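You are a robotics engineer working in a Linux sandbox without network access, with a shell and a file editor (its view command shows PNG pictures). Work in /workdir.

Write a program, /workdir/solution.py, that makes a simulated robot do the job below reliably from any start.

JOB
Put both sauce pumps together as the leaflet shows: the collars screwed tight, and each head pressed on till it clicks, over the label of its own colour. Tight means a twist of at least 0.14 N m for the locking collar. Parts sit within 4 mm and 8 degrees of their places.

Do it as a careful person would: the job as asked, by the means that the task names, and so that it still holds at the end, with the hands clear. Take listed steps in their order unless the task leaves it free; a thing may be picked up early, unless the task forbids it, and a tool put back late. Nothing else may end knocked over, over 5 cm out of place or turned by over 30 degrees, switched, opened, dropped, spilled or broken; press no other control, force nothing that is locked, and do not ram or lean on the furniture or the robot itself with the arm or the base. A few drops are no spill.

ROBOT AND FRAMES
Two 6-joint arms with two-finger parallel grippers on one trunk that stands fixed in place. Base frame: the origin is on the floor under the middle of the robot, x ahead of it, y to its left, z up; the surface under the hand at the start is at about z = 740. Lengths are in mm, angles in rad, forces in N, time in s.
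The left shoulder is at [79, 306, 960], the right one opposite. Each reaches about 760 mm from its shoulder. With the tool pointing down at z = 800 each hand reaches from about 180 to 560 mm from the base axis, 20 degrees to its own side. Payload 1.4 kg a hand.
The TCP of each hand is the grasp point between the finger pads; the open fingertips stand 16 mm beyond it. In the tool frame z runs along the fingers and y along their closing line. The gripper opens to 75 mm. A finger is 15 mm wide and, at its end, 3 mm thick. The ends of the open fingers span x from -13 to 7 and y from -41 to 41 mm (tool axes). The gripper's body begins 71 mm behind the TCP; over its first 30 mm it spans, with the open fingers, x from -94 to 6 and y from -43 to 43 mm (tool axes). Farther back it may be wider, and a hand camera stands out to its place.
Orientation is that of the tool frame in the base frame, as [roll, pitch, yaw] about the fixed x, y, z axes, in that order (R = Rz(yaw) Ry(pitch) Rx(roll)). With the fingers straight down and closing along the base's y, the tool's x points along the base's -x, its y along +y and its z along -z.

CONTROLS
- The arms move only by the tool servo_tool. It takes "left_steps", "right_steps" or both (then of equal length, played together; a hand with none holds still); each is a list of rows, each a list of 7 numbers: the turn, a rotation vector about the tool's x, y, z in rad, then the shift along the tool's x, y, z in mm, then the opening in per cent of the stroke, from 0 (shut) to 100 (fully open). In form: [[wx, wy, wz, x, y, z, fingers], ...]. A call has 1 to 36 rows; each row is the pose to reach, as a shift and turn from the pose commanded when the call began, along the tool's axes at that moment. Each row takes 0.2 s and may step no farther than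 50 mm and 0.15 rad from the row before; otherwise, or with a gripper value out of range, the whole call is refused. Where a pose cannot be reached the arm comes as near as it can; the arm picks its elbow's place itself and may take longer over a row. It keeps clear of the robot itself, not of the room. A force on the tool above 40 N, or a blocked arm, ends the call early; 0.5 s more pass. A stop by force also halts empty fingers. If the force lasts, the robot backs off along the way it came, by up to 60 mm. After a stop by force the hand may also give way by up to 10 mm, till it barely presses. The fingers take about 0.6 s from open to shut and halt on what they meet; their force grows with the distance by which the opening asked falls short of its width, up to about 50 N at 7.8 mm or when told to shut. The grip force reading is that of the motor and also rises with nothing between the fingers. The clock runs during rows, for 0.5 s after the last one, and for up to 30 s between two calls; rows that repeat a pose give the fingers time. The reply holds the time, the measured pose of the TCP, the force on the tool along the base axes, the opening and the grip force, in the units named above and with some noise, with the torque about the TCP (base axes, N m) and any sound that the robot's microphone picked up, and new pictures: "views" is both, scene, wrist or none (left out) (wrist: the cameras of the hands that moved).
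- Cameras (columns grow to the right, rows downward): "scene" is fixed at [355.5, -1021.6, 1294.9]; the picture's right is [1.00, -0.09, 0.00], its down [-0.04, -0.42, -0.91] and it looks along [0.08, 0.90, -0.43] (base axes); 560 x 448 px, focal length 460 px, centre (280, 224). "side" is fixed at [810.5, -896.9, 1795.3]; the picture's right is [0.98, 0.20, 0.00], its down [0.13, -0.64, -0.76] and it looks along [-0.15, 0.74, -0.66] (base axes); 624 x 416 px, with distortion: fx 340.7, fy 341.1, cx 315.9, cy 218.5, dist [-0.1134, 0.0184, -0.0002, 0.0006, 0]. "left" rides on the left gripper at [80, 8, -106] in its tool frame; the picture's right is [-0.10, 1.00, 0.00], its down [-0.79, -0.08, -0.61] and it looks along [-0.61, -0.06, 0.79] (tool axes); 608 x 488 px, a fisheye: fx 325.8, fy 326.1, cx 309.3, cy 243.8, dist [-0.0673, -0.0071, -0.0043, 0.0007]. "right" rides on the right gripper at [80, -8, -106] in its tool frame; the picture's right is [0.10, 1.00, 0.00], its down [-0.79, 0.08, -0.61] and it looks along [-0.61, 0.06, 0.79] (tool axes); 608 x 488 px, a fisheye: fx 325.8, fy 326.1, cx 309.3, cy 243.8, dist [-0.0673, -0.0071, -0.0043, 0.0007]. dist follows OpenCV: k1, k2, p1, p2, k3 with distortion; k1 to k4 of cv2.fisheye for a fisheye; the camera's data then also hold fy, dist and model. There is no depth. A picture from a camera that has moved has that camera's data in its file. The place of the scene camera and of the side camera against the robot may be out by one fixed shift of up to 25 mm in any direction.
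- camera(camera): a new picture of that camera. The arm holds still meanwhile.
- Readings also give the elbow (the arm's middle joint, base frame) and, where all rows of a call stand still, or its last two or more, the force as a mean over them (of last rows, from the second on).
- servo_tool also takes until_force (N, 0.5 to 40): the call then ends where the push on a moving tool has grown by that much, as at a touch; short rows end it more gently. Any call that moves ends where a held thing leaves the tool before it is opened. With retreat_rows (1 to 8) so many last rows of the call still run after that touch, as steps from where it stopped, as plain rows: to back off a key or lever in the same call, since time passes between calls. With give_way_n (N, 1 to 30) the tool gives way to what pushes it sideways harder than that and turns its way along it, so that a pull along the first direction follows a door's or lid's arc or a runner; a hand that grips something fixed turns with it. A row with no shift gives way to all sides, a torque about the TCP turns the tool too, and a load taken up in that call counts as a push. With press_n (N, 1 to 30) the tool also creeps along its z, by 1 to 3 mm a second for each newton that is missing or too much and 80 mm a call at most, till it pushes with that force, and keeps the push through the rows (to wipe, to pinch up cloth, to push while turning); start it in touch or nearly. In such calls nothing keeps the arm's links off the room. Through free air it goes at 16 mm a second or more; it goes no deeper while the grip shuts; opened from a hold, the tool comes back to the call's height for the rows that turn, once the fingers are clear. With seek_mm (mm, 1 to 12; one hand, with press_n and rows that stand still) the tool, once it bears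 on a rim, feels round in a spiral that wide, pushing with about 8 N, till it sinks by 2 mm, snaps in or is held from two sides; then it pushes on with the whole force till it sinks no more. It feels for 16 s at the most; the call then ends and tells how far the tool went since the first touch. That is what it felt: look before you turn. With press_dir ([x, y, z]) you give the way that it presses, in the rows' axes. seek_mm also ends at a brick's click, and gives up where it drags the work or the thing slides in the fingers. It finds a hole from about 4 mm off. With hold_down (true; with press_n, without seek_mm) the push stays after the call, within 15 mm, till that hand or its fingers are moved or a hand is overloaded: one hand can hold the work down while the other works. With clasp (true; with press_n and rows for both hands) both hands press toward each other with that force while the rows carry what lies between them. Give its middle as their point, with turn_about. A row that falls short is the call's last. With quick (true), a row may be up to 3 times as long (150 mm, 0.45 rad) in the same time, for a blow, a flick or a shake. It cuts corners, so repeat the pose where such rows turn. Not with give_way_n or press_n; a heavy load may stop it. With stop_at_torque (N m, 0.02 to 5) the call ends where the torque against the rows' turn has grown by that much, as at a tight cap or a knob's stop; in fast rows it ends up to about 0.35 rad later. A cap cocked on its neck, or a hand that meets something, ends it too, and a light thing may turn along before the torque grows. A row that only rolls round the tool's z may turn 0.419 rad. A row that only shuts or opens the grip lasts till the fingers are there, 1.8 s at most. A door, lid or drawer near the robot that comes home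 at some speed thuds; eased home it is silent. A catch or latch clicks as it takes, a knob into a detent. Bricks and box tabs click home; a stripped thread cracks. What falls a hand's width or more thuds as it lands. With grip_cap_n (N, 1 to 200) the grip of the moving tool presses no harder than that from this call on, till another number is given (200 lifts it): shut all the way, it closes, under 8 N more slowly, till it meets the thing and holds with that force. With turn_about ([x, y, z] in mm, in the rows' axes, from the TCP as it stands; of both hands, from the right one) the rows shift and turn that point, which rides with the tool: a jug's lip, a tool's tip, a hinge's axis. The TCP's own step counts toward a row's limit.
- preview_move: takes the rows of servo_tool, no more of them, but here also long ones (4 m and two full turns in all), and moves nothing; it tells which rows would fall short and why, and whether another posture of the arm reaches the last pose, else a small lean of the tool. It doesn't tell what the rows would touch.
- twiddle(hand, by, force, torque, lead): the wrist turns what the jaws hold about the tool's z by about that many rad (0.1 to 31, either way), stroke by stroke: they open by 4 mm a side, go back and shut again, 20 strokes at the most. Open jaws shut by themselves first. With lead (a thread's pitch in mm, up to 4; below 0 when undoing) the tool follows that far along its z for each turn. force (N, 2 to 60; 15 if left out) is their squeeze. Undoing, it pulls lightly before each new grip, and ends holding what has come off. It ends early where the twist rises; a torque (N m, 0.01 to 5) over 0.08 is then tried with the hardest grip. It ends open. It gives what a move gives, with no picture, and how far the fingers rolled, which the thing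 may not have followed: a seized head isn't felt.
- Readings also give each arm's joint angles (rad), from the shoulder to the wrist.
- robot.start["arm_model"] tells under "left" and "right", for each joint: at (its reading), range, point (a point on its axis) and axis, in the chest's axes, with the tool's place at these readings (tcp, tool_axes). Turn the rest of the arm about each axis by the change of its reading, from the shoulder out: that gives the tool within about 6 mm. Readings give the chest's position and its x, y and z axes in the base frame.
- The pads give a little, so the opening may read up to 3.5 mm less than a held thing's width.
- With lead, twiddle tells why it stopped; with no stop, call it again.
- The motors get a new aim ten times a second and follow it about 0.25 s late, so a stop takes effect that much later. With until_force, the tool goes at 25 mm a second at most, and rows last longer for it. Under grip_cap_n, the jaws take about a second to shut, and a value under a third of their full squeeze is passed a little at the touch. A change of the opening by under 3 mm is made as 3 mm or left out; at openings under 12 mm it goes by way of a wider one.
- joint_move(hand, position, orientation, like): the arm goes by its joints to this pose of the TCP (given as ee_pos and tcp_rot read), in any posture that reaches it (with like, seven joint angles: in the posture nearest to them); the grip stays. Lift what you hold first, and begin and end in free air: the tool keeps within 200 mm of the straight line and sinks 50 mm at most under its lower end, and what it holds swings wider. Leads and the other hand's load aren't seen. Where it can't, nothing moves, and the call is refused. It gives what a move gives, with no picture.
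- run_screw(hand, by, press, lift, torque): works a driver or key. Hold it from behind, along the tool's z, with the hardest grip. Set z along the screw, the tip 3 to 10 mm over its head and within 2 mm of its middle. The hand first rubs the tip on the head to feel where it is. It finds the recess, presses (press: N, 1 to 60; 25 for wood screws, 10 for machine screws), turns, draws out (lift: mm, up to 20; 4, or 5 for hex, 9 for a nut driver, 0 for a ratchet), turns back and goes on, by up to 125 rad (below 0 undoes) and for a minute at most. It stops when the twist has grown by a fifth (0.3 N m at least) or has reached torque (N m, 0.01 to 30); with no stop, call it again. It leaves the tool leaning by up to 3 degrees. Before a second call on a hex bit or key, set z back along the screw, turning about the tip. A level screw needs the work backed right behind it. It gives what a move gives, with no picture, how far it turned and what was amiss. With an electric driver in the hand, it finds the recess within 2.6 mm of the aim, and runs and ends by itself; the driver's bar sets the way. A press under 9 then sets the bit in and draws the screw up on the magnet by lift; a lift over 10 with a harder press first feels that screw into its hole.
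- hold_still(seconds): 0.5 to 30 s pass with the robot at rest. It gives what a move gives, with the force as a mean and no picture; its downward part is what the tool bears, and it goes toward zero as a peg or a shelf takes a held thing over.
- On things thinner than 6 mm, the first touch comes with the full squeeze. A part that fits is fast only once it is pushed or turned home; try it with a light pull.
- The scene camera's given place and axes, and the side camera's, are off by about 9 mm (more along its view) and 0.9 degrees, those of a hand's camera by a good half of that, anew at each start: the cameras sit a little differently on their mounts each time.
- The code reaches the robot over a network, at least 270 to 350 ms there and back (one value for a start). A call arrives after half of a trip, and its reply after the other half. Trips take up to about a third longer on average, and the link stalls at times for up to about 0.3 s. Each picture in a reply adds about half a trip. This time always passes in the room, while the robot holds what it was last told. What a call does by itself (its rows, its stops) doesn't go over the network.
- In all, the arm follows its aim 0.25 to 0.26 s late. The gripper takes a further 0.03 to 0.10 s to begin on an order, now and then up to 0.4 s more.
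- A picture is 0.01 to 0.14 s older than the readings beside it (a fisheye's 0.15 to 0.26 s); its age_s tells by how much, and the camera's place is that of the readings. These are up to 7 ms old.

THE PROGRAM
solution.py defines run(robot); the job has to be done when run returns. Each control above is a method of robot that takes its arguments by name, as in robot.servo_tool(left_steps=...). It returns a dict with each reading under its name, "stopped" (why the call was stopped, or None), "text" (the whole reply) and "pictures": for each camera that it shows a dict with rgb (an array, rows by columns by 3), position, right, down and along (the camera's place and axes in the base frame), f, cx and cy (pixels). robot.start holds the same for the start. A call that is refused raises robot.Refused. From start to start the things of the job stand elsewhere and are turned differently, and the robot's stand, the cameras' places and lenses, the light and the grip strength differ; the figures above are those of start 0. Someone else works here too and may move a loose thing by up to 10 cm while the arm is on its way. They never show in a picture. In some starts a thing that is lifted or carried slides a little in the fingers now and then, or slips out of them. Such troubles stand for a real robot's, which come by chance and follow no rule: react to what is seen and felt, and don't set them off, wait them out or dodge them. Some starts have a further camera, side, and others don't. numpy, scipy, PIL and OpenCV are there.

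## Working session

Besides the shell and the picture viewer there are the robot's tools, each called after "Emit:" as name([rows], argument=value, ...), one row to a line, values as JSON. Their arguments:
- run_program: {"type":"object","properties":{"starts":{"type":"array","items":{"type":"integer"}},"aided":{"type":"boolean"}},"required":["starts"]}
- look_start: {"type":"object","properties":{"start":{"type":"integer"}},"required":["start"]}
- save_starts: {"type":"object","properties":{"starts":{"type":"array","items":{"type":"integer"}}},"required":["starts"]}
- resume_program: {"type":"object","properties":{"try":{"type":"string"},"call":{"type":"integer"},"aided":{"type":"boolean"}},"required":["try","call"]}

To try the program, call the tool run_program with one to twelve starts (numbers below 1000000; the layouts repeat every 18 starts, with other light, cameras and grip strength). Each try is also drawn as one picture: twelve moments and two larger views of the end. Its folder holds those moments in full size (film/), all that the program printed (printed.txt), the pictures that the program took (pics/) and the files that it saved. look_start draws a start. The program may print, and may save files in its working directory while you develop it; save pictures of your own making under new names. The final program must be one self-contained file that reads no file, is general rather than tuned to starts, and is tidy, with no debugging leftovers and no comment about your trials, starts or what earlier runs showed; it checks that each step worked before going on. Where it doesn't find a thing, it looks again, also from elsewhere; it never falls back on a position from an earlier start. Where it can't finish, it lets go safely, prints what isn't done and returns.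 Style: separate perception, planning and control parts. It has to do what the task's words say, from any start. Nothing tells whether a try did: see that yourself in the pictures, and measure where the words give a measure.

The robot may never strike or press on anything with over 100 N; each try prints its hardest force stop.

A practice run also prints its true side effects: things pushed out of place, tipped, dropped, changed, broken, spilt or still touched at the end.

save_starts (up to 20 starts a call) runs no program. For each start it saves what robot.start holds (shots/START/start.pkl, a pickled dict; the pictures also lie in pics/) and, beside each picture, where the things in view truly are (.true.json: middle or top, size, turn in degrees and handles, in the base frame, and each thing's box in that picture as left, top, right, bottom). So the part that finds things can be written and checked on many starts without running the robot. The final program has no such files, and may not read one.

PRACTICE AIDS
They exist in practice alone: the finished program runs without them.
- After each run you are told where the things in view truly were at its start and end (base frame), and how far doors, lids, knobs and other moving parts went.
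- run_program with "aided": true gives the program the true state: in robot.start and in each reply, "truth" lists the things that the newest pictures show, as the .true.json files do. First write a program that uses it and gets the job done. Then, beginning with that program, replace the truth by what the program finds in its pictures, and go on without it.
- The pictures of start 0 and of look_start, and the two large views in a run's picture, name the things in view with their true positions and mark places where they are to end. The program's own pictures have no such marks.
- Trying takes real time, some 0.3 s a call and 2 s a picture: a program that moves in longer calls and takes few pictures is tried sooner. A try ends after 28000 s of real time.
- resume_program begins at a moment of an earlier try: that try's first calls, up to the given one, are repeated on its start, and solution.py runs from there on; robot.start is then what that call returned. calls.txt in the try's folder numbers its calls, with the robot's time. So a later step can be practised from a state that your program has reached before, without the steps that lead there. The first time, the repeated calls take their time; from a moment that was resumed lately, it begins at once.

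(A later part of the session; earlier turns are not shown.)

```bash
cd /workdir; awk '$1>=80 && $1<=175' runs/048_start48/log.txt | cut -c1-190 | grep -vE "aimed|truth" | head -75
```

```text
  82    SHIFTED FAR jar
  82   look l *stand:0.38/196 *jar:0.68/77
  83    SHIFTED FAR jar
  83   look r *stand:0.05/177 *jar:0.69/172
  83  measured off [0.8 2.4 7. ] rot [ 0.4 -0.4 -0.2] q 0.68 sd [0.94 0.43 1.7 ] st 0.0 | jar [361  86 850] y-80 t0 sta [392  92 765] y101 t0
  85  dipped off [-0.7  0.2  0.4] rot [ 0.1 -0.1  0.3] at mouth [-0.82  0.04] F [-1.7 -1.6  3.6] M [-0.06 -0.12 -0.02]
  86    SHIFTED FAR jar
  86   look l *stand:0.40/195 *jar:0.67/77
  87    SHIFTED FAR stand
  87    SHIFTED FAR jar
  87   look r *stand:0.44/141 *jar:0.68/172
  87  measured off [-35.5  21.9   1. ] rot [ 0.1 -0.3 -0.3] q 0.68 sd [0.94 0.49 1.67] st 0.5 | jar [361  84 843] y-80 t0 sta [392  92 765] y101 t0
  90    SHIFTED FAR jar
  90   look l *stand:0.04/206 *jar:0.65/62
  91    SHIFTED FAR stand
  91    SHIFTED FAR jar
  91   look r *stand:0.66/181 *jar:0.68/170
  91  measured off [-4.1 22.6  5.9] rot [ 0.3 -0.4 -0.1] q 0.67 sd [0.94 0.43 1.76] st 0.1 | jar [396  63 848] y-79 t0 sta [392  92 765] y101 t0
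  98  dipped off [1.  1.  4.8] rot [ 0.7 -0.4  0.1] at mouth [-0.09 -0.3 ] F [-2.3 -2.5  4.4] M [-0.12 -0.14 -0.06]
  99    SHIFTED FAR jar
  99   look l *stand:0.06/193 *jar:0.71/60
 100    bearings 0.67/474 [-0.5  0.1 -0.7  0.4 -1.4 -2.3] 
 100    SHIFTED FAR jar
 100   look r *stand:0.64/183 *jar:0.64/147
 100  measured off [ 5.2  2.2 -1.6] rot [ 1.  -2.9  0.2] q 0.65 sd [0.96 0.36 1.75] st 0.1 | jar [402  42 841] y-79 t2 sta [392  92 765] y101 t0
 103    SHIFTED FAR jar
 103   look l *stand:0.05/194 *jar:0.74/64
 104    bearings 0.70/473 [-0.7  1.  -0.1 -0.5 -4.1  0.3] 
 104    SHIFTED FAR jar
 104   look r *stand:0.66/177 *jar:0.67/169
 104  measured off [0.3 0.3 6.1] rot [0.2 0.  0.1] q 0.69 sd [0.89 0.34 1.77] st 0.2 | jar [401  41 849] y-79 t1 sta [392  92 765] y101 t0
 111  dipped off [-1.5 -0.2 -0.7] rot [-0.1  0.1  0.3] at mouth [-1.36 -0.01] F [-1.8 -2.2  1.6] M [-0.15  0.09  0.01]
 112    SHIFTED FAR jar
 112   look l *stand:0.06/193 *jar:0.63/73
 113    SHIFTED jar
 113   look r *stand:0.66/159 *jar:0.51/151
 113  measured off [-2.1 -1.3  1.9] rot [ 0.1 -0.2 -1.9] q 0.55 sd [0.74 0.34 1.39] st 0.2 | jar [400  41 842] y-79 t1 sta [392  92 765] y101 t0
 116    SHIFTED FAR jar
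 116   look l *stand:0.10/195 *jar:0.74/57
 117    SHIFTED FAR jar
 117   look r *stand:0.65/178 *jar:0.67/168
 117  measured off [2.6 3.1 3.9] rot [ 0.2 -0.1  1.7] q 0.68 sd [0.86 0.37 1.78] st 0.2 | jar [403  44 847] y-77 t1 sta [392  92 765] y101 t0
 125  dipped off [-0.4 -1.1 -1.3] rot [-0.1  0.2 -0.1] at mouth [-0.09 -0.79] F [-2.6 -3.8  2.2] M [-0.11  0.06  0.01]
 126    SHIFTED FAR jar
 126   look l *stand:0.07/193 *jar:0.84/56
 127    SHIFTED FAR jar
 127   look r *stand:0.66/188 *jar:0.66/146
 127  measured off [ 0.6 -0.8 -1.4] rot [0.1 0.1 0. ] q 0.70 sd [0.87 0.34 1.78] st 0.2 | jar [401  40 842] y-79 t1 sta [392  92 765] y101 t0
 130    SHIFTED FAR jar
 130   look l *stand:0.07/195 *jar:0.78/59
 131    SHIFTED FAR jar
 131   look r *stand:0.67/175 *jar:0.70/168
 131  measured off [0.8 0.5 7.4] rot [ 0.4 -0.4  0.2] q 0.72 sd [0.87 0.35 1.76] st 0.2 | jar [401  41 850] y-79 t1 sta [392  92 765] y101 t0
 138  dipped off [-1.  -0.6 -1.2] rot [-0.2  0.2  0.1] at mouth [-0.68 -0.28] F [-0.6 -1.   2.8] M [-0.14  0.13  0.02]
 139    SHIFTED FAR jar
 139   look l *stand:0.06/192 *jar:0.67/67
 140    SHIFTED jar
 140   look r *stand:0.66/163 *jar:0.65/148
 140  measured off [-1.6 -1.1  1.2] rot [-0.   0.1 -0.7] q 0.65 sd [0.74 0.33 1.39] st 0.3 | jar [400  40 842] y-79 t1 sta [392  92 765] y101 t0
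 143    SHIFTED FAR jar
 143   look l *stand:0.08/195 *jar:0.74/63
 144    SHIFTED FAR jar
 144   look r *stand:0.67/176 *jar:0.71/170
 144  measured off [2.2 2.6 4.9] rot [ 0.3 -0.5  1.4] q 0.72 sd [0.91 0.35 1.75] st 0.3 | jar [402  43 848] y-78 t1 sta [392  92 765] y101 t0
 146  dipped off [-1.2 -0.3 -1.7] rot [-0.1  0.3  0. ] at mouth [-0.8   0.13] F [-2.5 -2.3  3.4] M [-0.12  0.09  0.02]
 147    SHIFTED jar
 147   look l *stand:0.07/192 *jar:0.59/76
 148    SHIFTED jar
 148   look r *stand:0.67/173 *jar:0.65/150
 148  measured off [-2.2 -0.9  1.7] rot [ 0.1  0.3 -0.1] q 0.63 sd [0.75 0.31 1.37] st 0.3 | jar [400  40 842] y-79 t1 sta [392  92 765] y101 t0
 151    SHIFTED FAR jar
 151   look l *stand:0.09/194 *jar:0.75/58
 152    SHIFTED FAR jar
 152   look r *stand:0.66/181 *jar:0.70/170
 152  measured off [2.2 2.3 4.1] rot [ 0.5 -0.5 -0. ] q 0.71 sd [0.9  0.35 1.75] st 0.3 | jar [402  43 847] y-79 t1 sta [392  92 765] y101 t0
```

```bash
cd /workdir && ls && wc -l src/* && cmp solution.py dev/solution_047.py && echo same && cat dev/build.sh
```

```text
dev
pics
runs
shots
solution.py
src
start0
v
   182 src/a_geometry.py
   121 src/b_arm.py
   257 src/c_shapes.py
   230 src/d_view.py
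   317 src/e_scene.py
   340 src/f_finder.py
   165 src/g_plan.py
   373 src/h_grips.py
   239 src/i_hand.py
   160 src/j_eyes.py
   264 src/k_fitter.py
    83 src/k_screwer.py
    86 src/l_job.py
  2817 total
same
#!/bin/bash
# usage: build.sh [extra files appended]
cd /workdir; cat src/*.py "$@" > solution.py; python -c "import ast;ast.parse(open('solution.py').read())" && wc -l solution.py
```

```bash
cd /workdir && cat src/f_finder.py
```

```text
# ======================================================================
# Perception: finding things whose place is not known
# ======================================================================

WORK_AREA = np.array([(150.0, -720.0), (760.0, 800.0)])
FAR_AWAY = np.array([1.0, 0, 0, -2000])
STANDING = np.eye(4)
FRESH, ASKEW = spread(2.0, 0.3, 0.004, 0.04), spread(2.5, 2.0, 0.03, 0.04)


def lying(kind, height, slope=0.0, roll=0.0):
    """How a part rests on its side, with the middle of its foot so high and its axis rising by a slope."""
    return pose((-kind.height / 2, 0, height), rotation(EY * (np.pi / 2 - slope)) @ rotation(EZ * roll))


def upside_down(kind):
    return pose(EZ * kind.height, rotation(EY * np.pi))


TOPPLED = {JAR: [lying(JAR, 43, 0, np.pi / 2), lying(JAR, 29)], LID: [upside_down(LID)], BARREL: [lying(BARREL, 13, 0.062)],
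           SPRING: [lying(SPRING, 8.8)], PISTON: [lying(PISTON, 11.1, -0.066)], COLLAR: [lying(COLLAR, 18.9)]}


def propped(kind, place, slope):
    """The pose of a lying part with one end raised to such a slope."""
    tipped = swing(np.cross(place[:3, 2], EZ), apply(place, EZ * kind.height / 2), slope) @ place
    return shifted(tipped, EZ * 0.4 * kind.height * abs(slope))


def turned_round(places, count=24):
    """Each of some places, turned about its own axis in so many even steps."""
    return np.array([place @ upright(0, 0, 0, 2 * np.pi * k / count) for place in places for k in range(count)]).reshape(-1, 4, 4)


def has_toppled(place):
    return tilt_of(place) > 0.2


def worth_of_sight(sight):
    """How much a camera tells of a point, from the vector to it: more from near and from above."""
    distance = np.linalg.norm(sight, axis=-1)
    return np.clip(sight[..., 2] / distance * 5 - 2.3, 0, 1) * np.minimum(1, 300 / distance) ** 2


def sight_of(views, points):
    """How well some views together show each point."""
    return sum((view.in_frame(view.project(points), 40) * ~view.cover.hides(view.camera[:3, 3], points, 10)
                * worth_of_sight(view.camera[:3, 3] - points) for view in views), np.zeros(len(points)))


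class FloorPlan:
    """Views laid onto level planes, where a thing's level edges show in their true size and place."""

    def __init__(self, views, area=WORK_AREA, cell=1.5, limit=FAR_AWAY):
        self.views, self.cell, self.low, self.limit = views, cell, area[0], limit
        self.size = np.ceil((area[1] - area[0]) / cell / 8).astype(int) * 8
        self.clear = [self._clear_pixels(view) for view in views]

    @staticmethod
    def _clear_pixels(view):
        """Where the picture shows more than the robot's own gripper, at every fourth pixel."""
        pixels = np.dstack(np.meshgrid(*(np.arange(0.0, size, 4) for size in view.size)))
        eye = view.camera[:3, 3]
        hidden = view.cover.hides(eye, eye + 260 * view.rays(pixels.reshape(-1, 2)), 4).reshape(pixels.shape[:2])
        return (view.in_frame(pixels) & ~hidden).astype(np.float32)

    def place_of(self, rows, columns):
        return self.low + self.cell * np.stack([columns, rows], -1)

    def layers(self, z):
        """For each view: the window of the plan that it shows at that height, its pixels there, and their weight."""
        columns, rows = np.meshgrid(*(np.arange(3.5, size, 8) for size in self.size))
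        points = np.dstack([self.place_of(rows, columns), np.full(rows.shape, z)])
        within = points @ self.limit[:3] + self.limit[3] < 0
        for view, clear in zip(self.views, self.clear):
            pixels = view.project(points)
            weight = within * view.in_frame(pixels) * worth_of_sight(view.camera[:3, 3] - points)
            if weight.any():
                coarse = ndimage.find_objects((weight > 0).astype(int))[0]
                pixels, weight = (cv2.resize(a[coarse].astype(np.float32), None, fx=8, fy=8) for a in (pixels, weight))
                window = tuple(slice(8 * part.start, 8 * part.stop) for part in coarse)
                yield view, window, pixels, cv2.erode(weight * interpolate(clear, pixels / 4), np.ones((7, 7)))

    def edges(self, z, cue, border):
        """For each way of the normal, a map of the edges on which the views agree, with a blank border."""
        total = np.zeros((*self.size[::-1], 16), np.float32)
        weights = np.full(self.size[::-1], 0.25, np.float32)
        for view, window, pixels, weight in self.layers(z):
            total[window] += spread_out(oriented_edges(view.sample(pixels), cue)) * weight[..., None]
            weights[window] += weight
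        total /= weights[..., None]
        return np.pad(total.astype(np.uint8).transpose(2, 0, 1), ((0, 0), (border, border), (border, border)))

    def likely_places(self, kind, rest, count):
        """The poses at which a thing that rests in this way matches the plan best."""
        points, outs, cues = level_edges(kind.shape, rest)
        sorts = list(zip(np.round(points[:, 2] / 4) * 4 + TABLE + TRAY_FLOOR / 2, cues))
        folds = kind.folds if rest[2, 2] ** 2 > 0.99 else 1
        radius = np.linalg.norm(points[:, :2], axis=1).max() / self.cell
        maps = {sort: self.edges(*sort, int(radius) + 2) for sort in set(sorts) if sorts.count(sort) > 2}
        best, best_yaws = np.zeros(self.size[::-1], np.uint16), np.zeros(self.size[::-1])
        for yaw in np.arange(0, 2 * np.pi / folds, max(2.5 / radius, 0.05)) if folds else [0]:
            turn, score = rotation(EZ * yaw).T, np.zeros_like(best)
            cells = np.rint((points @ turn)[:, :2] / self.cell).astype(int) + int(radius) + 2
            for sort, (column, row), way in zip(sorts, cells, way_of(outs @ turn)):
                if sort in maps:
                    score += maps[sort][way, row:row + self.size[1], column:column + self.size[0]]
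            best_yaws[score > best] = yaw
            best = np.maximum(best, score)
        rows, columns = np.nonzero((best == ndimage.maximum_filter(best, int(16 / self.cell))) & (best > 0))
        order = np.argsort(best[rows, columns])[::-1][:count]
        return [upright(*self.place_of(row, column), TABLE + TRAY_FLOOR / 2, best_yaws[row, column]) @ rest
                for row, column in zip(rows[order], columns[order])]

    def cloth(self):
        """The heap of dull red cloth on the table, as slabs where all views show its colour."""
        pieces = []
        for z in TABLE + np.arange(12.5, 165, 25):
            votes, weights = (np.zeros(self.size[::-1], np.float32) for _ in range(2))
            for view, window, pixels, weight in self.layers(z):
                red, green, blue, _ = np.moveaxis(view.sample(pixels), -1, 0)
                votes[window] += weight * ((red - green > 0.2) & (green - blue < 0.2))
                weights[window] += weight
            filled = cv2.morphologyEx((votes > 0.8 * weights + 0.05).astype(np.uint8), cv2.MORPH_CLOSE, np.ones((3, 3)))
            filled = cv2.morphologyEx(filled, cv2.MORPH_OPEN, np.ones((int(42 / self.cell) | 1,) * 2))
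            filled = cv2.erode(filled, np.ones((int(10 / self.cell) | 1,) * 2))
            tile = int(70 / self.cell)
            for row, column in itertools.product(*(range(0, size, tile) for size in filled.shape)):
                cells = np.argwhere(filled[row:row + tile, column:column + tile])
                if len(cells) > 4 * tile:
                    corners = self.place_of(*(cv2.convexHull(cells.astype(np.int32))[:, 0] + (row, column)).T)
                    pieces.append((Solid([(*c, z + dz) for c in corners for dz in (-12.5, 12.5)], 12.0), np.eye(4)))
        return Bulk(pieces)


def level_edges(shape, rest, count=90):
    """Points, ways out and cues of the level edges that a resting thing shows from above."""
    found = []
    for k in range(8):
        eye = apply(inverse(rest), 400 * EZ + 200 * rotation(EZ * (k + 0.5) * np.pi / 4)[0])
        rows = shape.seen_from(eye)
        rows = rows[~shape.bulk(np.eye(4)).hides(eye, rows[:, :3], -0.4)]
        points, tangents, outs = apply(rest, rows[:, :3]), rows[:, 3:6] @ rest[:3, :3].T, rows[:, 6:9] @ rest[:3, :3].T
        across = np.cross(tangents, EZ)
        across *= np.where((across * outs).sum(1) < 0, -1, 1)[:, None]
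        found.append(np.c_[points, across, rows[:, 9]][np.abs(tangents[:, 2]) < 0.25])
    found = np.vstack(found)
    found = found[np.random.default_rng(0).permutation(len(found))[:count]]
    return found[:, :3], found[:, 3:6], found[:, 6].astype(int)


def nearest_views(views, kind, place, cover):
    """The views nearest to a place that would show a thing's middle there, or its top."""
    middle, top = points = apply(place, np.outer((0.5, 1), EZ * kind.height))
    cover = cover.apart_from(top, 0)
    views = [view for view in views if view.in_frame(view.project(middle), 25)
             and not (view.cover + cover).hides(view.camera[:3, 3], points, 0).all()]
    return sorted(views, key=lambda view: np.linalg.norm(view.camera[:3, 3] - middle))[:4]


def weigh(views, kind, place, cover, doubt=8.0):
    """Fits a likely place in the nearest views together; gives the pose and how well it fits."""
    views = nearest_views(views, kind, place, cover)
    for covariance in (spread(2.5, 2.5, 0.01, 0.06), spread(0.6, 0.6, 0.003, 0.01), spread(0.3, 0.3, 0.002, 0.005)):
        fits = [fit_shape(view, kind.shape, place, covariance, view.cover + cover) for view in views] + [NO_FIT]
        information = sum(fit.information for fit in fits) + np.linalg.inv(covariance)
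        place = nudged(place, np.linalg.solve(information, sum(fit.evidence for fit in fits)))
    return place, joint_quality(fits, doubt)


def home_in(views, kind, place, pivot, cover):
    """Like weigh, for a part that may be tipped and rolled any way about a point so far along its axis."""
    lever, roll = about(-pivot * place[:3, 2]), np.r_[0, 0, 0, 0.3 * place[:3, 2]]
    covariance = lever @ spread(3, 6, 0.13, 0.1) @ lever.T + np.outer(roll, roll)
    for view in nearest_views(views, kind, place, cover) * 2:
        fit = fit_shape(view, kind.shape, place, covariance, view.cover + cover)
        if fit.quality > GOOD_FIT:
            damping = np.linalg.inv(np.eye(6) + fit.information @ spread(1.5, 1.5, 0.02, 0.02))
            covariance = np.linalg.inv(np.linalg.inv(covariance) + damping @ fit.information)
            place = nudged(place, covariance @ damping @ fit.evidence)
    return weigh(views, kind, place, cover, 20.0)


def sight_stand(scene, views):
    """Finds the stand in one of these views of one arm whose errors are not yet known, and learns from it."""
    best, best_merit = None, 0
    for view in views:
        scene.aim(view)
        for place in FloorPlan([view], cell=4.0).likely_places(STAND, STANDING, 2):
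            sight = unit(place[:3, 3] - view.camera[:3, 3])
            covariance = spread(5, 5, 0.05, 0.05) + block_diag(18 ** 2 * np.outer(sight, sight), np.zeros((3, 3)))
            fit = fit_shape(view, STAND.shape, place, covariance, view.cover)
            merit = (fit.quality - 0.45) * fit.extent
            if merit > best_merit:
                best, best_merit = (view, nudged(place, fit.twist)), merit
    if best is None:
        return None
    view, place = best
    stand = next((thing for thing in scene.things if thing.kind is STAND), None)
    stand = stand or scene.add(STAND, upright(*place[:2, 3], TABLE, yaw_of(place)), spread(50, 0.05, 0.0003, 0.3))
    scene.seen_at(view, stand, place)
    return stand


def trays_of(scene):
    return [thing for thing in scene.things if thing.kind in TRAYS.values()]


def far_edge(scene, beyond=0.0):
    """The plane behind the trays and all parts, leaning back like the leaflet that stands there."""
    trays = trays_of(scene)
    if len(trays) < 2:
        return FAR_AWAY
    away = unit(np.cross(trays[0].pose[:3, 3] - trays[1].pose[:3, 3], EZ))
    away *= np.sign(away[0])
    reach = max(thing.middle @ away + (TRAY_HALF[1] + 35 + beyond if thing in trays else 70)
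                for thing in scene.things if not (thing.lost or thing.holder))
    normal = unit(away - 0.45 * EZ)
    return np.r_[normal, -normal @ (away * reach + EZ * TABLE)]


def floor_at(scene, point):
    """The height of the tray's floor or the table there."""
    in_tray = any((np.abs(apply(inverse(tray.pose), point)[:2]) < TRAY_HALF).all() for tray in trays_of(scene))
    return TABLE + TRAY_FLOOR * in_tray


def cup_places(scene, kind):
    if kind.name not in CUPS:
        return []
    x, y, _ = CUPS[kind.name]
    return [tray.pose @ pose((x if tray.kind is TRAYS["left"] else -x, y, TRAY_FLOOR)) for tray in trays_of(scene)]


def resting(scene, place, rest=STANDING):
    """The pose nearest to a place in which a thing rests on the floor in that way."""
    foot = place @ inverse(rest)
    return upright(*foot[:2, 3], floor_at(scene, foot[:3, 3]), yaw_of(foot)) @ rest


def left_at(scene, part):
    """Where a part comes to rest that is let go on the floor, and the doubt of that; a tipped lid drops upright."""
    place, corners = part.pose, part.bulk().corners()
    if part.kind is LID and place[2, 2] > 0:
        place = swing(unit(np.cross(place[:3, 2], EZ)), corners[corners[:, 2].argmin()], tilt_of(place)) @ place
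    return (place, ASKEW) if has_toppled(place) else (resting(scene, place), FRESH)


def find_trays(scene, views, stand):
    for side, kind in TRAYS.items():
        if any(tray.kind is kind for tray in trays_of(scene)):
            continue
        own = [view for view in views if view.side == side]
        area = WORK_AREA.copy()
        area[SIDES.index(side), 1] = stand.pose[1, 3]
        places = [upright(*place[:2, 3], TABLE, yaw_of(place) + flip) for flip in (0, np.pi)
                  for place in FloorPlan(own, area, 4.0).likely_places(kind, STANDING, 2)]
        place, quality = max((weigh(own, kind, place, stand.bulk()) for place in places), key=lambda found: found[1])
        if quality > GOOD_FIT:
            scene.add(kind, upright(*place[:2, 3], TABLE, yaw_of(place)), spread(4, 0.05, 0.0003, 0.02))


def standing_places(scene, plan, kind, count):
    """Places for upright things of a kind, with how well they fit."""
    cover, known = scene.bulk(), known_places(scene)
    guesses = [resting(scene, place) for place in plan.likely_places(kind, STANDING, 3 * count + 3)] + cup_places(scene, kind)
    weighed = [weigh(plan.views, kind, place, cover) for place in guesses if is_vacant(kind, place, known)]
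    return [(resting(scene, place), quality) for place, quality in best_apart(kind, weighed, known)]


def toppled_places(scene, plan, kind):
    """Places for things of a kind that lie, maybe with one end on something, or lean in or on a cup."""
    cover, known = scene.bulk(), known_places(scene)
    guesses = [(propped(kind, resting(scene, place, rest), slope), kind.height / 2) for rest in TOPPLED.get(kind, [])
               for place in plan.likely_places(kind, rest, 5) for slope in (0, -0.28, 0.28)]
    for place in turned_round(cup_places(scene, kind), 12):
        guesses.append((place @ pose(EZ * 5, rotation(EX * 0.4)), 0))
        guesses.append((propped(kind, place @ pose(EX * kind.height / 2) @ TOPPLED[kind][0], -0.28), kind.height / 2))
    weighed = [home_in(plan.views, kind, place, pivot, cover) for place, pivot in guesses if is_vacant(kind, place, known)]
    return best_apart(kind, [(place, quality) for place, quality in weighed
                             if -5 < kind.shape.bulk(place).lowest() - TABLE < 14], known)


def find_places(scene, plan, kind, count, hunches):
    """Places for so many things of a kind, the best first. Toppled ones fit more freely, so they count a little less."""
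    found = standing_places(scene, plan, kind, count)
    hunches = [weigh(plan.views, kind, place, scene.bulk()) for place in hunches]
    if sum(quality > SURE_FIT for _, quality in found + hunches) < count:
        found = best_apart(kind, found + [(place, quality - 0.05) for place, quality in toppled_places(scene, plan, kind)], [])
    return sorted(found + hunches, key=lambda entry: -entry[1])


def known_places(scene):
    return [(thing.kind, thing.pose) for thing in scene.things if not (thing.lost or thing in trays_of(scene))]


def is_vacant(kind, place, taken):
    return all(np.linalg.norm((place - other)[:2, 3]) > 15 and kind.shape.bulk(place).gap(sort.shape.bulk(other), 0) > -3
               for sort, other in taken)


def best_apart(kind, weighed, taken):
    """Of weighed places, those that overlap no better one and nothing that is taken."""
    found = []
    for place, quality in sorted(weighed, key=lambda entry: -entry[1]):
        if is_vacant(kind, place, taken + [(kind, other) for other, _ in found]):
            found.append((place, quality))
    return found


def learn_layout(scene, views):
    """Finds the stand and the trays in the first views of both arms, and with them the arms' errors."""
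    stand = None
    for side in SIDES:
        own = [view for view in views if view.side == side]
        for view in own[:2]:
            scene.study_fingers(view)
        stand = sight_stand(scene, own) or stand
        for view in own:
            scene.study(view, scene.things)
    if stand:
        find_trays(scene, views, stand)
        review(scene, views)
    return stand


def review(scene, views):
    """Goes over all views once more, so that each one's camera is placed by all that is known by now."""
    present = scene.stances()
    for view in views:
        scene.study(view, scene.things)
    scene.doubt_again()
    for side in SIDES:
        for view in [view for view in views if view.side == side][:2]:
            scene.study_fingers(view)
    for view in views:
        scene.study(view, scene.things)
    scene.take_stances(present)
```

```bash
cd /workdir && cat src/j_eyes.py
```

```text
# ======================================================================
# Control: looking
# ======================================================================

PARTS = {HEADS["yellow"]: 1, HEADS["red"]: 1, JAR: 2, LID: 2, BARREL: 2, COLLAR: 2, PISTON: 2, SPRING: 2}
CLEAR_EXTENT = 20.0


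def spots_round(place, across, along):
    """Nine points over the table, spread so far in the axes of a place."""
    spots = [(x * across, y * along, 60) for x in (-1, 0, 1) for y in (-1, 0, 1)]
    spots = apply(upright(*place[:2, 3], TABLE, yaw_of(place)), spots)
    return spots[spots[:, 0] > WORK_AREA[0, 0]]


class Eyes:
    """Takes the hand cameras to where they are needed and keeps the scene up to date."""

    def __init__(self, scene, hands):
        self.scene, self.hands = scene, hands
        self.stand, self.parts, self.first_views = None, [], []
        self.last_postures = {hand: hand.joints for hand in hands.values()}

    def look(self, hand, *focus):
        """Learns from a new picture, the things in focus last; gives the view and the fits."""
        view = hand.picture()
        near = [thing for thing in self.scene.things if not thing.holder and not thing.lost
                and np.linalg.norm(thing.middle - view.camera[:3, 3]) < (550 if thing is self.stand else 420)]
        if near and np.abs(hand.joints - self.last_postures[hand]).max() > 0.1:
            self.scene.take_bearings(view, near)
        self.last_postures[hand] = hand.joints
        return view, self.scene.study(view, [thing for thing in near if thing not in focus] + list(focus), focus)

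    def inspect(self, hand, thing):
        """Looks at a thing, and makes sure that it and the loose things round it are where they were."""
        gone = [other for other, fit in self.look(hand, thing)[1].items()
                if not (other.fitted or other in trays_of(self.scene))
                and fit.extent > CLEAR_EXTENT and fit.quality < (LIKELY_FIT if other is thing else NO_SIGN)]
        for other in gone:
            self.scene.lose(other)
        if gone:
            raise Snag(f"the {gone[0].kind.name} is not where it was")

    def sweep(self):
        """Looks over the table with both hands till the stand and the trays are found; notes the cloth and the parts."""
        for sweep in range(3):
            self.withdraw()
            for hand in self.hands.values():
                for joints in survey_postures(hand.arm, sweep):
                    if self.take_post(hand, [joints]):
                        self.first_views.append(hand.picture())
                hand.withdraw()
            self.stand = learn_layout(self.scene, self.first_views)
            if self.stand and len(trays_of(self.scene)) == 2:
                self.scene.clutter = FloorPlan(self.first_views).cloth()
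                self.parts = [self.scene.add(kind, STANDING, FRESH) for kind, count in PARTS.items() for _ in range(count)]
                for part in self.parts:
                    self.scene.lose(part)
                return
        self.first_views.clear()
        raise Snag("the stand and the two trays were not all found")

    def survey(self):
        """Finds all that is on the table."""
        if not self.parts:
            self.sweep()
        spots = np.vstack([spots_round(tray.pose, 110, 120) for tray in trays_of(self.scene)])
        self.search([part for part in self.parts if part.lost], self.first_views, spots)
        review(self.scene, self.first_views)
        self.first_views.clear()

    def withdraw(self):
        """Parks both hands, the higher one first unless the other is in its way."""
        higher, lower = sorted(self.hands.values(), key=lambda hand: -hand.arm.tool[2, 3])
        with contextlib.suppress(OutOfReach):
            higher.withdraw()
        lower.withdraw()
        higher.withdraw()

    def find_again(self, thing, hunches=()):
        self.search([thing], [], spots_round(thing.pose, 90, 90), hunches)
        self.withdraw()

    def search(self, things, views, spots, hunches=()):
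        """Looks for lost things with ever more views: at the likely spots first, then all over the table."""
        everywhere = np.vstack([spots_round(thing.pose, 170, 190) for thing in (*trays_of(self.scene), self.stand)])
        for points, enough, most, least in ((spots, 1.0, 5, LIKELY_FIT), (spots, 2.2, 5, LIKELY_FIT - 0.05),
                                            (everywhere, 1.0, 10, GOOD_FIT), (everywhere, 2.5, 10, GOOD_FIT)):
            self.fill_in(views, points, enough, most)
            area = np.clip([points[:, :2].min(0) - 200, points[:, :2].max(0) + 200], *WORK_AREA)
            for kind in dict.fromkeys(thing.kind for thing in things):
                alike = [thing for thing in things if thing.kind is kind]
                plan = FloorPlan(views[:], area, limit=far_edge(self.scene, 25))
                for place, quality in find_places(self.scene, plan, kind, len(alike), hunches):
                    if alike and quality > least and self.confirm(alike[0], views, place, quality):
                        alike.pop(0)
            things = [thing for thing in things if thing.lost]
            if not things:
                return
        raise Snag(f"the {things[0].kind.name} was not found")

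    def confirm(self, thing, views, place, quality):
        """Gives a lost thing a place, if it is sure or a near look bears it out."""
        doubtful = quality < SURE_FIT or has_toppled(place)
        looked = doubtful and self.add_view(views, apply(place, EZ * thing.kind.height / 2))
        self.scene.put(thing, place, ASKEW if tilt_of(place) > 0.04 else FRESH)
        if (self.scene.fit(views[-1], thing).quality if looked else quality) < LIKELY_FIT + 0.04:
            self.scene.lose(thing)
        return not thing.lost

    def fill_in(self, views, points, enough, most):
        """Adds views of the points that the views so far show worst, till all are shown well enough."""
        for _ in range(most):
            shown = sight_of(views, points)
            if not len(points) or shown.min() >= enough:
                break
            self.add_view(views, points[shown.argmin()])
            points = np.delete(points, shown.argmin(), 0)

    def add_view(self, views, point):
        """Looks at a point from a new side; tells whether a hand could."""
        earlier = unit(np.array([view.camera[:3, 3] - point for view in views] + [-EZ]))
        hand = min((hand for hand in self.hands.values() if not hand.load),
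                   key=lambda hand: np.linalg.norm(hand.kinematics.base - point))
        hand.partner.withdraw()

        def worth(offsets):
            return worth_of_sight(1.3 * offsets) * (1.3 - (unit(offsets) @ earlier.T).max(1))

        cover = self.scene.bulk().apart_from(point, 15)
        if not self.take_post(hand, Space(self.scene, hand.arm).lookouts(point, hand.opening, worth, 3, cover, 200)):
            return False
        views.append(self.look(hand)[0])
        return True

    @staticmethod
    def take_post(hand, lookouts):
        """Goes to the first of some postures to which there is a route; tells whether there was one."""
        for joints in lookouts:
            try:
                hand.travel(joints)
                return True
            except OutOfReach:
                continue
        return False

    def watch(self, worker, point, subjects, reserved):
        """Brings the other hand's camera to where it sees a point from the side of the working hand's."""
        hand = worker.partner
        own = unit(((worker.arm.tool @ worker.arm.eye)[:3, 3] - point) * (1, 1, 0))

        def worth(offsets):
            level, distance = unit(offsets * (1, 1, 0)), np.linalg.norm(offsets, axis=1)
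            return (1.3 - (level @ own) ** 2) / distance * np.exp(-((offsets[:, 2] / distance - 0.4) / 0.55) ** 2)

        cover = worker.arm.bulk() + self.scene.bulk(subjects)
        lookouts = Space(self.scene, hand.arm, reserved=reserved).lookouts(point, hand.opening, worth, 4, cover)
        return hand if self.take_post(hand, lookouts) else None
```

```bash
cd /workdir && cat src/k_fitter.py src/k_screwer.py src/l_job.py
```

```text
# ======================================================================
# Control: taking parts up and putting them down
# ======================================================================

UNTOUCHED = spread(0.1, 0.1, 0.002, 0.002)
TOUCHED = spread(0.5, 0.7, 0.01, 0.01)
LET_GO = spread(1.0, 1.5, 0.015, 0.02)


class Handler:
    """Grips and releases parts, by eye. The worker is the hand that last went for one."""

    def __init__(self, scene, hands, eyes):
        self.scene, self.hands, self.eyes = scene, hands, eyes
        self.worker = hands["left"]

    def reach_for(self, arm, part, target, opening, beside=()):
        """Brings an open hand down, past the things beside a part, to a pose that is a function of the part's."""
        hand = self.hands[arm.side]
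        hand.partner.withdraw()
        self.worker, hand.opening = hand, opening
        lift = EZ * headroom(target(), (part, *beside))
        above = shifted(target(), lift)
        hand.travel(Space(self.scene, arm).raised(arm.joints_for(above), max(TABLE + 150 - above[2, 3], 30)))
        self.eyes.inspect(hand, part)
        hand.travel(arm.joints_for(shifted(target(), lift)))
        self.eyes.inspect(hand, part)
        hand.settle(shifted(target(), lift), PAD, 2.0, np.diag([1, 1, 0.3, 35, 35, 35]))
        hand.slide(target())

    def grip(self, part, hold, target):
        """Shuts the fingers on a part, which the pads then centre and square."""
        hand = self.worker
        self.eyes.inspect(hand, part)
        hand.settle(target(), PAD, 1.3)
        hand.hold = hold
        hand.set_opening(0, grip_cap_n=hold.force)
        if not -5 < hand.arm.stance.opening - hold.width < 2.5:
            self.scene.lose(part)
            raise Snag(f"the fingers did not close on the {part.kind.name}")
        self.scene.hand_over(part, hand.arm)
        rolled = np.r_[0, 0, 0, 0.1 * part.place[:3, 2] * bool(part.kind.folds)]
        self.scene.loosen(part, part.give(0.5, 2.0, 0.5, 0.05, 0.02, 0.05) + np.outer(rolled, rolled))
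        centre = part.place[:3, :3] @ (EZ * (hold.height + 5))
        self.scene.insist(part, np.r_[EY, np.cross(centre, EY)], -(part.place[:3, 3] + centre)[1], 0.3)
        for axis in part.place[:3, :3].T:
            if abs(axis[1]) < 0.3 and (len(hold.azimuths) == 2 or axis @ part.place[:3, 2] > 0.9):
                self.scene.insist(part, np.r_[0, 0, 0, np.cross(axis, EY)], -axis[1], 0.012)

    def take(self, part, leg, beside=()):
        def target():
            return part.pose @ leg.grip

        self.reach_for(leg.arm, part, target, leg.opening, beside)
        self.grip(part, leg.hold, target)

    def pick_up(self, part, leg):
        self.take(part, leg)
        self.worker.rise(25)
        self.scene.loosen(part, TOUCHED)
        self.eyes.look(self.worker, part)

    def release(self):
        hand = self.worker
        self.scene.hand_over(hand.load, None)
        hand.relax()
        hand.set_opening(hand.hold.width + RELEASE_OPENING)

    def let_go(self, beside=()):
        part = self.worker.load
        self.release()
        self.scene.loosen(part, LET_GO)
        self.worker.rise(headroom(self.worker.arm.tool, (part, *beside)))

    def set_down(self, spot):
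        """Stands or lays the held part on a free spot."""
        hand, part = self.worker, self.worker.load
        hand.travel(hand.arm.joints_for(shifted(spot, EZ * 25) @ inverse(part.place)))
        self.scene.loosen(part, UNTOUCHED)
        self.eyes.look(hand, part)
        hand.settle(shifted(spot, EZ * 15) @ inverse(part.place), part.place[:3, 3], 2.0)
        hand.slide(shifted(spot, -EZ) @ inverse(part.place), 0.25, (0, 2), part.place[:3, 3])
        self.let_go()
        self.scene.put(part, *left_at(self.scene, part))
        self.eyes.inspect(hand, part)

    def put_aside(self):
        """Puts whatever is held on a free spot."""
        hand = self.worker
        if hand.load:
            hand.partner.withdraw()
            self.eyes.look(hand, hand.load)
            self.set_down(plan_parking(self.scene, hand.load, hand.hold))

    def back_off(self, seat):
        """After a snag, frees the worker from what it is at; it keeps a part that has not entered its seat."""
        hand = self.worker
        if hand.load and seat and seat.has_entered():
            self.release()
            self.scene.loosen(seat.part, LET_GO)
            self.eyes.look(hand, seat.part)
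        elif not hand.load and hand.opening == 0:
            hand.set_opening(hand.hold.width + RELEASE_OPENING)
        if hand.arm.tool[2, 3] < TABLE + HIGHEST_PUMP + 25:
            with contextlib.suppress(OutOfReach):
                over_seat = hand.load and seat and seat.is_under_part(40)
                hand.rise(max(25, seat.fitting.clear - seat.height) if over_seat else 25 if hand.load else OVER_PISTON)


# ======================================================================
# Control: fitting a part into its seat
# ======================================================================

HOVER = 7.0
JOSTLE = spread(0.6, 0.02, 0.001, 0.01)


class Fitter:
    """Sets one part into its seat, while the other hand's camera watches from the side."""

    def __init__(self, handler, seat):
        self.handler, self.scene, self.eyes = handler, handler.scene, handler.eyes
        self.seat, self.part = seat, seat.part
        self.name = f"fitting the {seat.colour} pump's {self.part.kind.name.split()[-1]}"
        self.watcher, self.clicks_before = None, 0

    @property
    def hand(self):
        return self.handler.worker

    @property
    def lookers(self):
        return [hand for hand in (self.watcher, self.hand) if hand]

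    @property
    def foot(self):
        """The held part's foot in the tool's frame."""
        return self.part.place[:3, 3]

    def tool_for(self, place):
        return place @ inverse(self.part.place)

    def measure(self, touched=True):
        """Looks at the part and its seat with both cameras; gives how well the part shows."""
        seat = self.seat
        self.scene.loosen(self.part, TOUCHED if touched else UNTOUCHED)
        if touched and seat.stack:
            self.scene.jostle(seat.stack, seat.stack[0].pose[:3, 3], JOSTLE)
            for earlier in seat.earlier:
                earlier.bind(self.scene)
        return joint_quality([self.eyes.look(hand, seat.support, self.part)[1][self.part] for hand in self.lookers])

    def fetch(self):
        """Gets the part into a hand that can take it to its seat, by way of a free spot if need be."""
        self.handler.put_aside()
        self.clicks_before = self.hand.clicks
        for _ in range(6):
            leg, direct = plan_leg(self.scene, self.seat)
            self.handler.pick_up(self.part, leg)
            if direct:
                return self.seat.align(leg.goal)
            self.handler.set_down(leg.goal)
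        raise Snag(f"no grip takes the {self.part.kind.name} to its place")

    def bring(self):
        self.hand.travel(self.hand.arm.joints_for(self.tool_for(self.seat.at(self.seat.fitting.clear))))
        self.eyes.inspect(self.hand, self.seat.support)
        self.call_watcher()

    def call_watcher(self):
        arm, seat, tool = self.hand.arm, self.seat, self.tool_for(self.seat.home)
        reserved = arm.hand_bulk(tool, arm.stance.opening) + arm.links_at(arm.joints_for(tool))
        self.watcher = self.eyes.watch(self.hand, seat.at(5)[:3, 3], (self.part, seat.support, *seat.stack), reserved)
        self.measure()

    def take_aim(self, within):
        """Puts the part on the shoulder's arc through the mouth, a little over it."""
        arc, folds = self.hand.arc(self.part.pose[:3, 3]), self.part.kind.folds
        along_arc = np.eye(6) - np.outer(arc * (1, 1, 0, 1, 1, 1), np.eye(6)[2])
        weights = np.diag([1, 1, 0.3, 14, 14, 80 / folds if folds else 3])
        target = self.tool_for(nudged(self.seat.at(0), arc * HOVER))
        if self.hand.kinematics.leeway(self.hand.arm.joints_for(target)) < -0.04:
            raise OutOfReach(f"the {self.part.kind.name} cannot get to its place as it is held")
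        self.hand.settle(target, self.foot, within, weights @ along_arc)

    def enter(self):
        """Gets the part's foot into the mouth."""
        seat = self.seat
        for _ in range(8):
            self.take_aim(2.0)
            self.measure(touched=False)
            self.take_aim(0.6)
            self.hand.dip(self.part.pose[:3, 3], seat.height + seat.fitting.probe)
            felt = seat.has_entered()
            self.measure()
            if felt and seat.has_entered():
                return
            self.hand.rise(2 * HOVER - seat.height)
        raise Snag(f"the {self.part.kind.name} does not go in")

    def take_again(self):
        """Takes hold of the part where it has entered."""
        self.seat.align(self.part.pose)
        self.handler.take(self.part, plan_push(self.scene, self.seat), self.seat.stack)
        self.call_watcher()

    def is_deep(self):
        return self.seat.height < self.seat.fitting.short - self.seat.depth

    def is_home(self):
        """A head has to click; the other parts have to be deep enough."""
        return self.hand.clicks > self.clicks_before if self.seat.fitting is HEAD_FITTING else self.is_deep()

    def push_home(self):
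        """Takes the part down stride by stride, harder each time that it falls short, and lets go of it."""
        seat = self.seat
        stride, forces, pushed = np.clip(seat.depth / 3, 4, 20), list(seat.fitting.forces), 0
        while forces:
            goal = max(seat.height - stride, -seat.depth)
            self.hand.slide(self.tool_for(seat.at(goal)), 0.25, (pushed, forces[0]), self.foot)
            pushed = forces[0]
            self.measure()
            if self.is_home():
                break
            if not seat.has_entered():
                raise Snag(f"the {self.part.kind.name} is not in its mouth")
            if goal == -seat.depth or seat.height > goal + stride / 3:
                forces.pop(0)
        self.handler.let_go(seat.stack)

    def check(self):
        """Makes sure that the part sits in its place."""
        name = self.part.kind.name
        if self.measure() < GOOD_FIT:
            self.scene.lose(self.part)
        if not self.seat.holds():
            raise Snag(f"the {name} does not sit right")
        if self.seat.fitting is HEAD_FITTING and not (self.is_home() or self.is_deep()):
            raise Snag(f"the {name} has not clicked")

    def check_spring(self):
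        """Makes sure that the spring has dropped out of sight."""
        if joint_quality([self.scene.fit(hand.picture(), self.part) for hand in self.lookers]) > SURE_FIT:
            raise Snag("the spring has not dropped into the barrel")
        self.seat.go_farther()

    def do(self):
        if not self.seat.has_entered():
            self.fetch()
            self.bring()
            self.enter()
            self.push_home()
        elif self.part.kind is not SPRING:
            self.take_again()
            self.push_home()
        if self.part.kind is SPRING:
            self.check_spring()
        else:
            self.check()
        self.seat.adopt(self.scene)
        with contextlib.suppress(OutOfReach):
            self.hand.partner.withdraw()


# ======================================================================
# Control: screwing a collar on
# ======================================================================

THREAD_LEAD = 2.0
TIGHT = 0.27
STACK_PLAY = 0.09


class Screwer:
    """Turns one collar stroke by stroke, in ever smaller steps as the twist (N m) rises, till it is tight."""

    def __init__(self, handler, seat):
        self.handler, self.scene, self.seat, self.collar = handler, handler.scene, seat, seat.part
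        self.name = f"screwing the {seat.colour} pump's collar tight"
        self.hold, self.stroke = HOLDS[COLLAR][0], None
        self.idle_moments = []
        self.turned, self.tight = 0.0, False

    @property
    def hand(self):
        return self.handler.worker

    def tool_at(self, angle):
        """The tool's pose so far into a stroke."""
        return pose(self.collar.pose[:3, 3]) @ grip_of(self.hold, self.stroke.azimuth - angle, self.stroke.pitch)

    def swing_round(self, start, end):
        """Takes the open hand round the collar from one angle of the stroke to another."""
        astray = difference(self.hand.arm.tool, self.tool_at(start))
        self.hand.trace([nudged(self.tool_at(start + share * (end - start)), astray * (1 - share))
                         for share in np.linspace(0, 1, 50)], 1.0)

    def twist(self):
        """The moment against the turn, beyond what the arm's own friction showed while the collar ran free."""
        if len(self.idle_moments) < 8:
            self.idle_moments.append(self.hand.wrench[5])
        return self.hand.wrench[5] - np.median(self.idle_moments)

    def turn(self):
        """One stroke with the collar in hand; gives how far it went."""
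        first, axis, point = self.hand.arm.tool, self.collar.middle, self.collar.place[:3, 3]

        def turn_to(angle, force):
            target = shifted(swing(EZ, axis, -angle) @ first, -EZ * THREAD_LEAD * angle / (2 * np.pi))
            self.hand.slide(target, 0.8, force, point)

        angle, twist = 0.0, 0.1 if self.idle_moments else 0.0
        while angle < self.stroke.sweep and twist < TIGHT:
            angle = min(angle + (0.3 if twist < 0.08 else 0.06 if twist < 0.15 else 0.025), self.stroke.sweep)
            turn_to(angle, 2.5)
            twist = self.twist()
        self.tight = twist >= TIGHT
        if self.tight:
            angle -= STACK_PLAY + twist / STIFFNESS[5]
            turn_to(angle, 0)
        self.turned += angle
        return angle

    def check(self):
        """Makes sure that the collar got tight at the bottom of its thread."""
        self.seat.go_farther()
        self.handler.eyes.look(self.hand, self.seat.support, self.collar)
        if not (self.tight and self.seat.holds()):
            raise Snag("the collar does not get tight in its place")

    def do(self):
        self.stroke = self.stroke or plan_stroke(self.scene, self.seat)
        angle = middle = self.stroke.sweep / 2
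        self.handler.reach_for(self.stroke.arm, self.collar, lambda: self.tool_at(middle),
                               self.hold.width + RELEASE_OPENING, self.seat.stack)
        self.tight, enough = False, self.turned + 8 * np.pi
        while not self.tight and self.turned < enough:
            self.swing_round(angle, 0)
            self.handler.grip(self.collar, self.hold, lambda: self.tool_at(0))
            angle = self.turn()
            self.handler.release()
            self.scene.loosen(self.collar, spread(0.7, 0.7, 0.01, 0.01))
        self.swing_round(angle, middle)
        self.hand.rise(headroom(self.hand.arm.tool, self.seat.stack))
        self.check()


# ======================================================================
# The job
# ======================================================================

ATTEMPTS = 10
# Besides the snags that are foreseen, a poor view may upset the numerics.
TROUBLES = (Snag, ArithmeticError, LookupError, ValueError, cv2.error)


class Job:
    """Takes the leaflet's steps in their order; after a snag it finds out how things stand and tries again."""

    def __init__(self, robot):
        self.scene = Scene(robot.start)
        self.hands = {side: Hand(robot, self.scene, side) for side in SIDES}
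        self.hands["left"].partner, self.hands["right"].partner = self.hands["right"], self.hands["left"]
        self.eyes = Eyes(self.scene, self.hands)
        self.handler = Handler(self.scene, self.hands, self.eyes)
        self.seats, self.steps = [], []

    def prepare(self):
        self.persist(self.eyes.survey)
        self.seats = plan_seats(self.scene, self.eyes.stand)
        for seat in self.seats:
            self.steps.append(Fitter(self.handler, seat))
            if seat.part.kind is COLLAR:
                self.steps.append(Screwer(self.handler, seat))

    def work(self):
        while self.steps:
            self.persist(self.steps[0].do)
            print("Done:", self.steps.pop(0).name)

    @property
    def seat(self):
        """The seat that is being worked on."""
        return self.steps[0].seat if self.steps else None

    def persist(self, action):
        for attempt in range(ATTEMPTS):
            try:
                if attempt:
                    self.recover()
                return action()
            except TROUBLES as trouble:
                print("Snag:", trouble)
        raise Snag(f"{ATTEMPTS} attempts were in vain")

    def recover(self):
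        """Frees the hands and finds again all that is lost."""
        self.handler.back_off(self.seat)
        self.eyes.withdraw()
        if self.seats and self.eyes.stand.lost:
            fitted = [seat for seat in self.seats if seat.part.fitted]
            for seat in fitted:
                self.scene.lose(seat.part)
            self.eyes.find_again(self.eyes.stand)
            for seat in fitted:
                self.scene.put(seat.part, seat.home, FRESH)
        for seat in self.seats:
            if seat.part.lost:
                self.eyes.find_again(seat.part, seat.halts() if seat is self.seat else ())

    def finish(self):
        """Puts down what is still held, takes the hands away, and tells what is not done."""
        with contextlib.suppress(*TROUBLES):
            if self.steps:
                self.handler.back_off(self.seat)
        for action in (self.handler.put_aside, self.eyes.withdraw) * 2:
            with contextlib.suppress(*TROUBLES):
                action()
        undone = [step.name for step in self.steps] if self.seats else ["the whole job"]
        print("Not done: " + "; ".join(undone) if undone else "Both pumps are together.")


def run(robot):
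    job = Job(robot)
    try:
        job.prepare()
        job.work()
    except TROUBLES as trouble:
        print("Giving up:", trouble)
    finally:
        job.finish()
```

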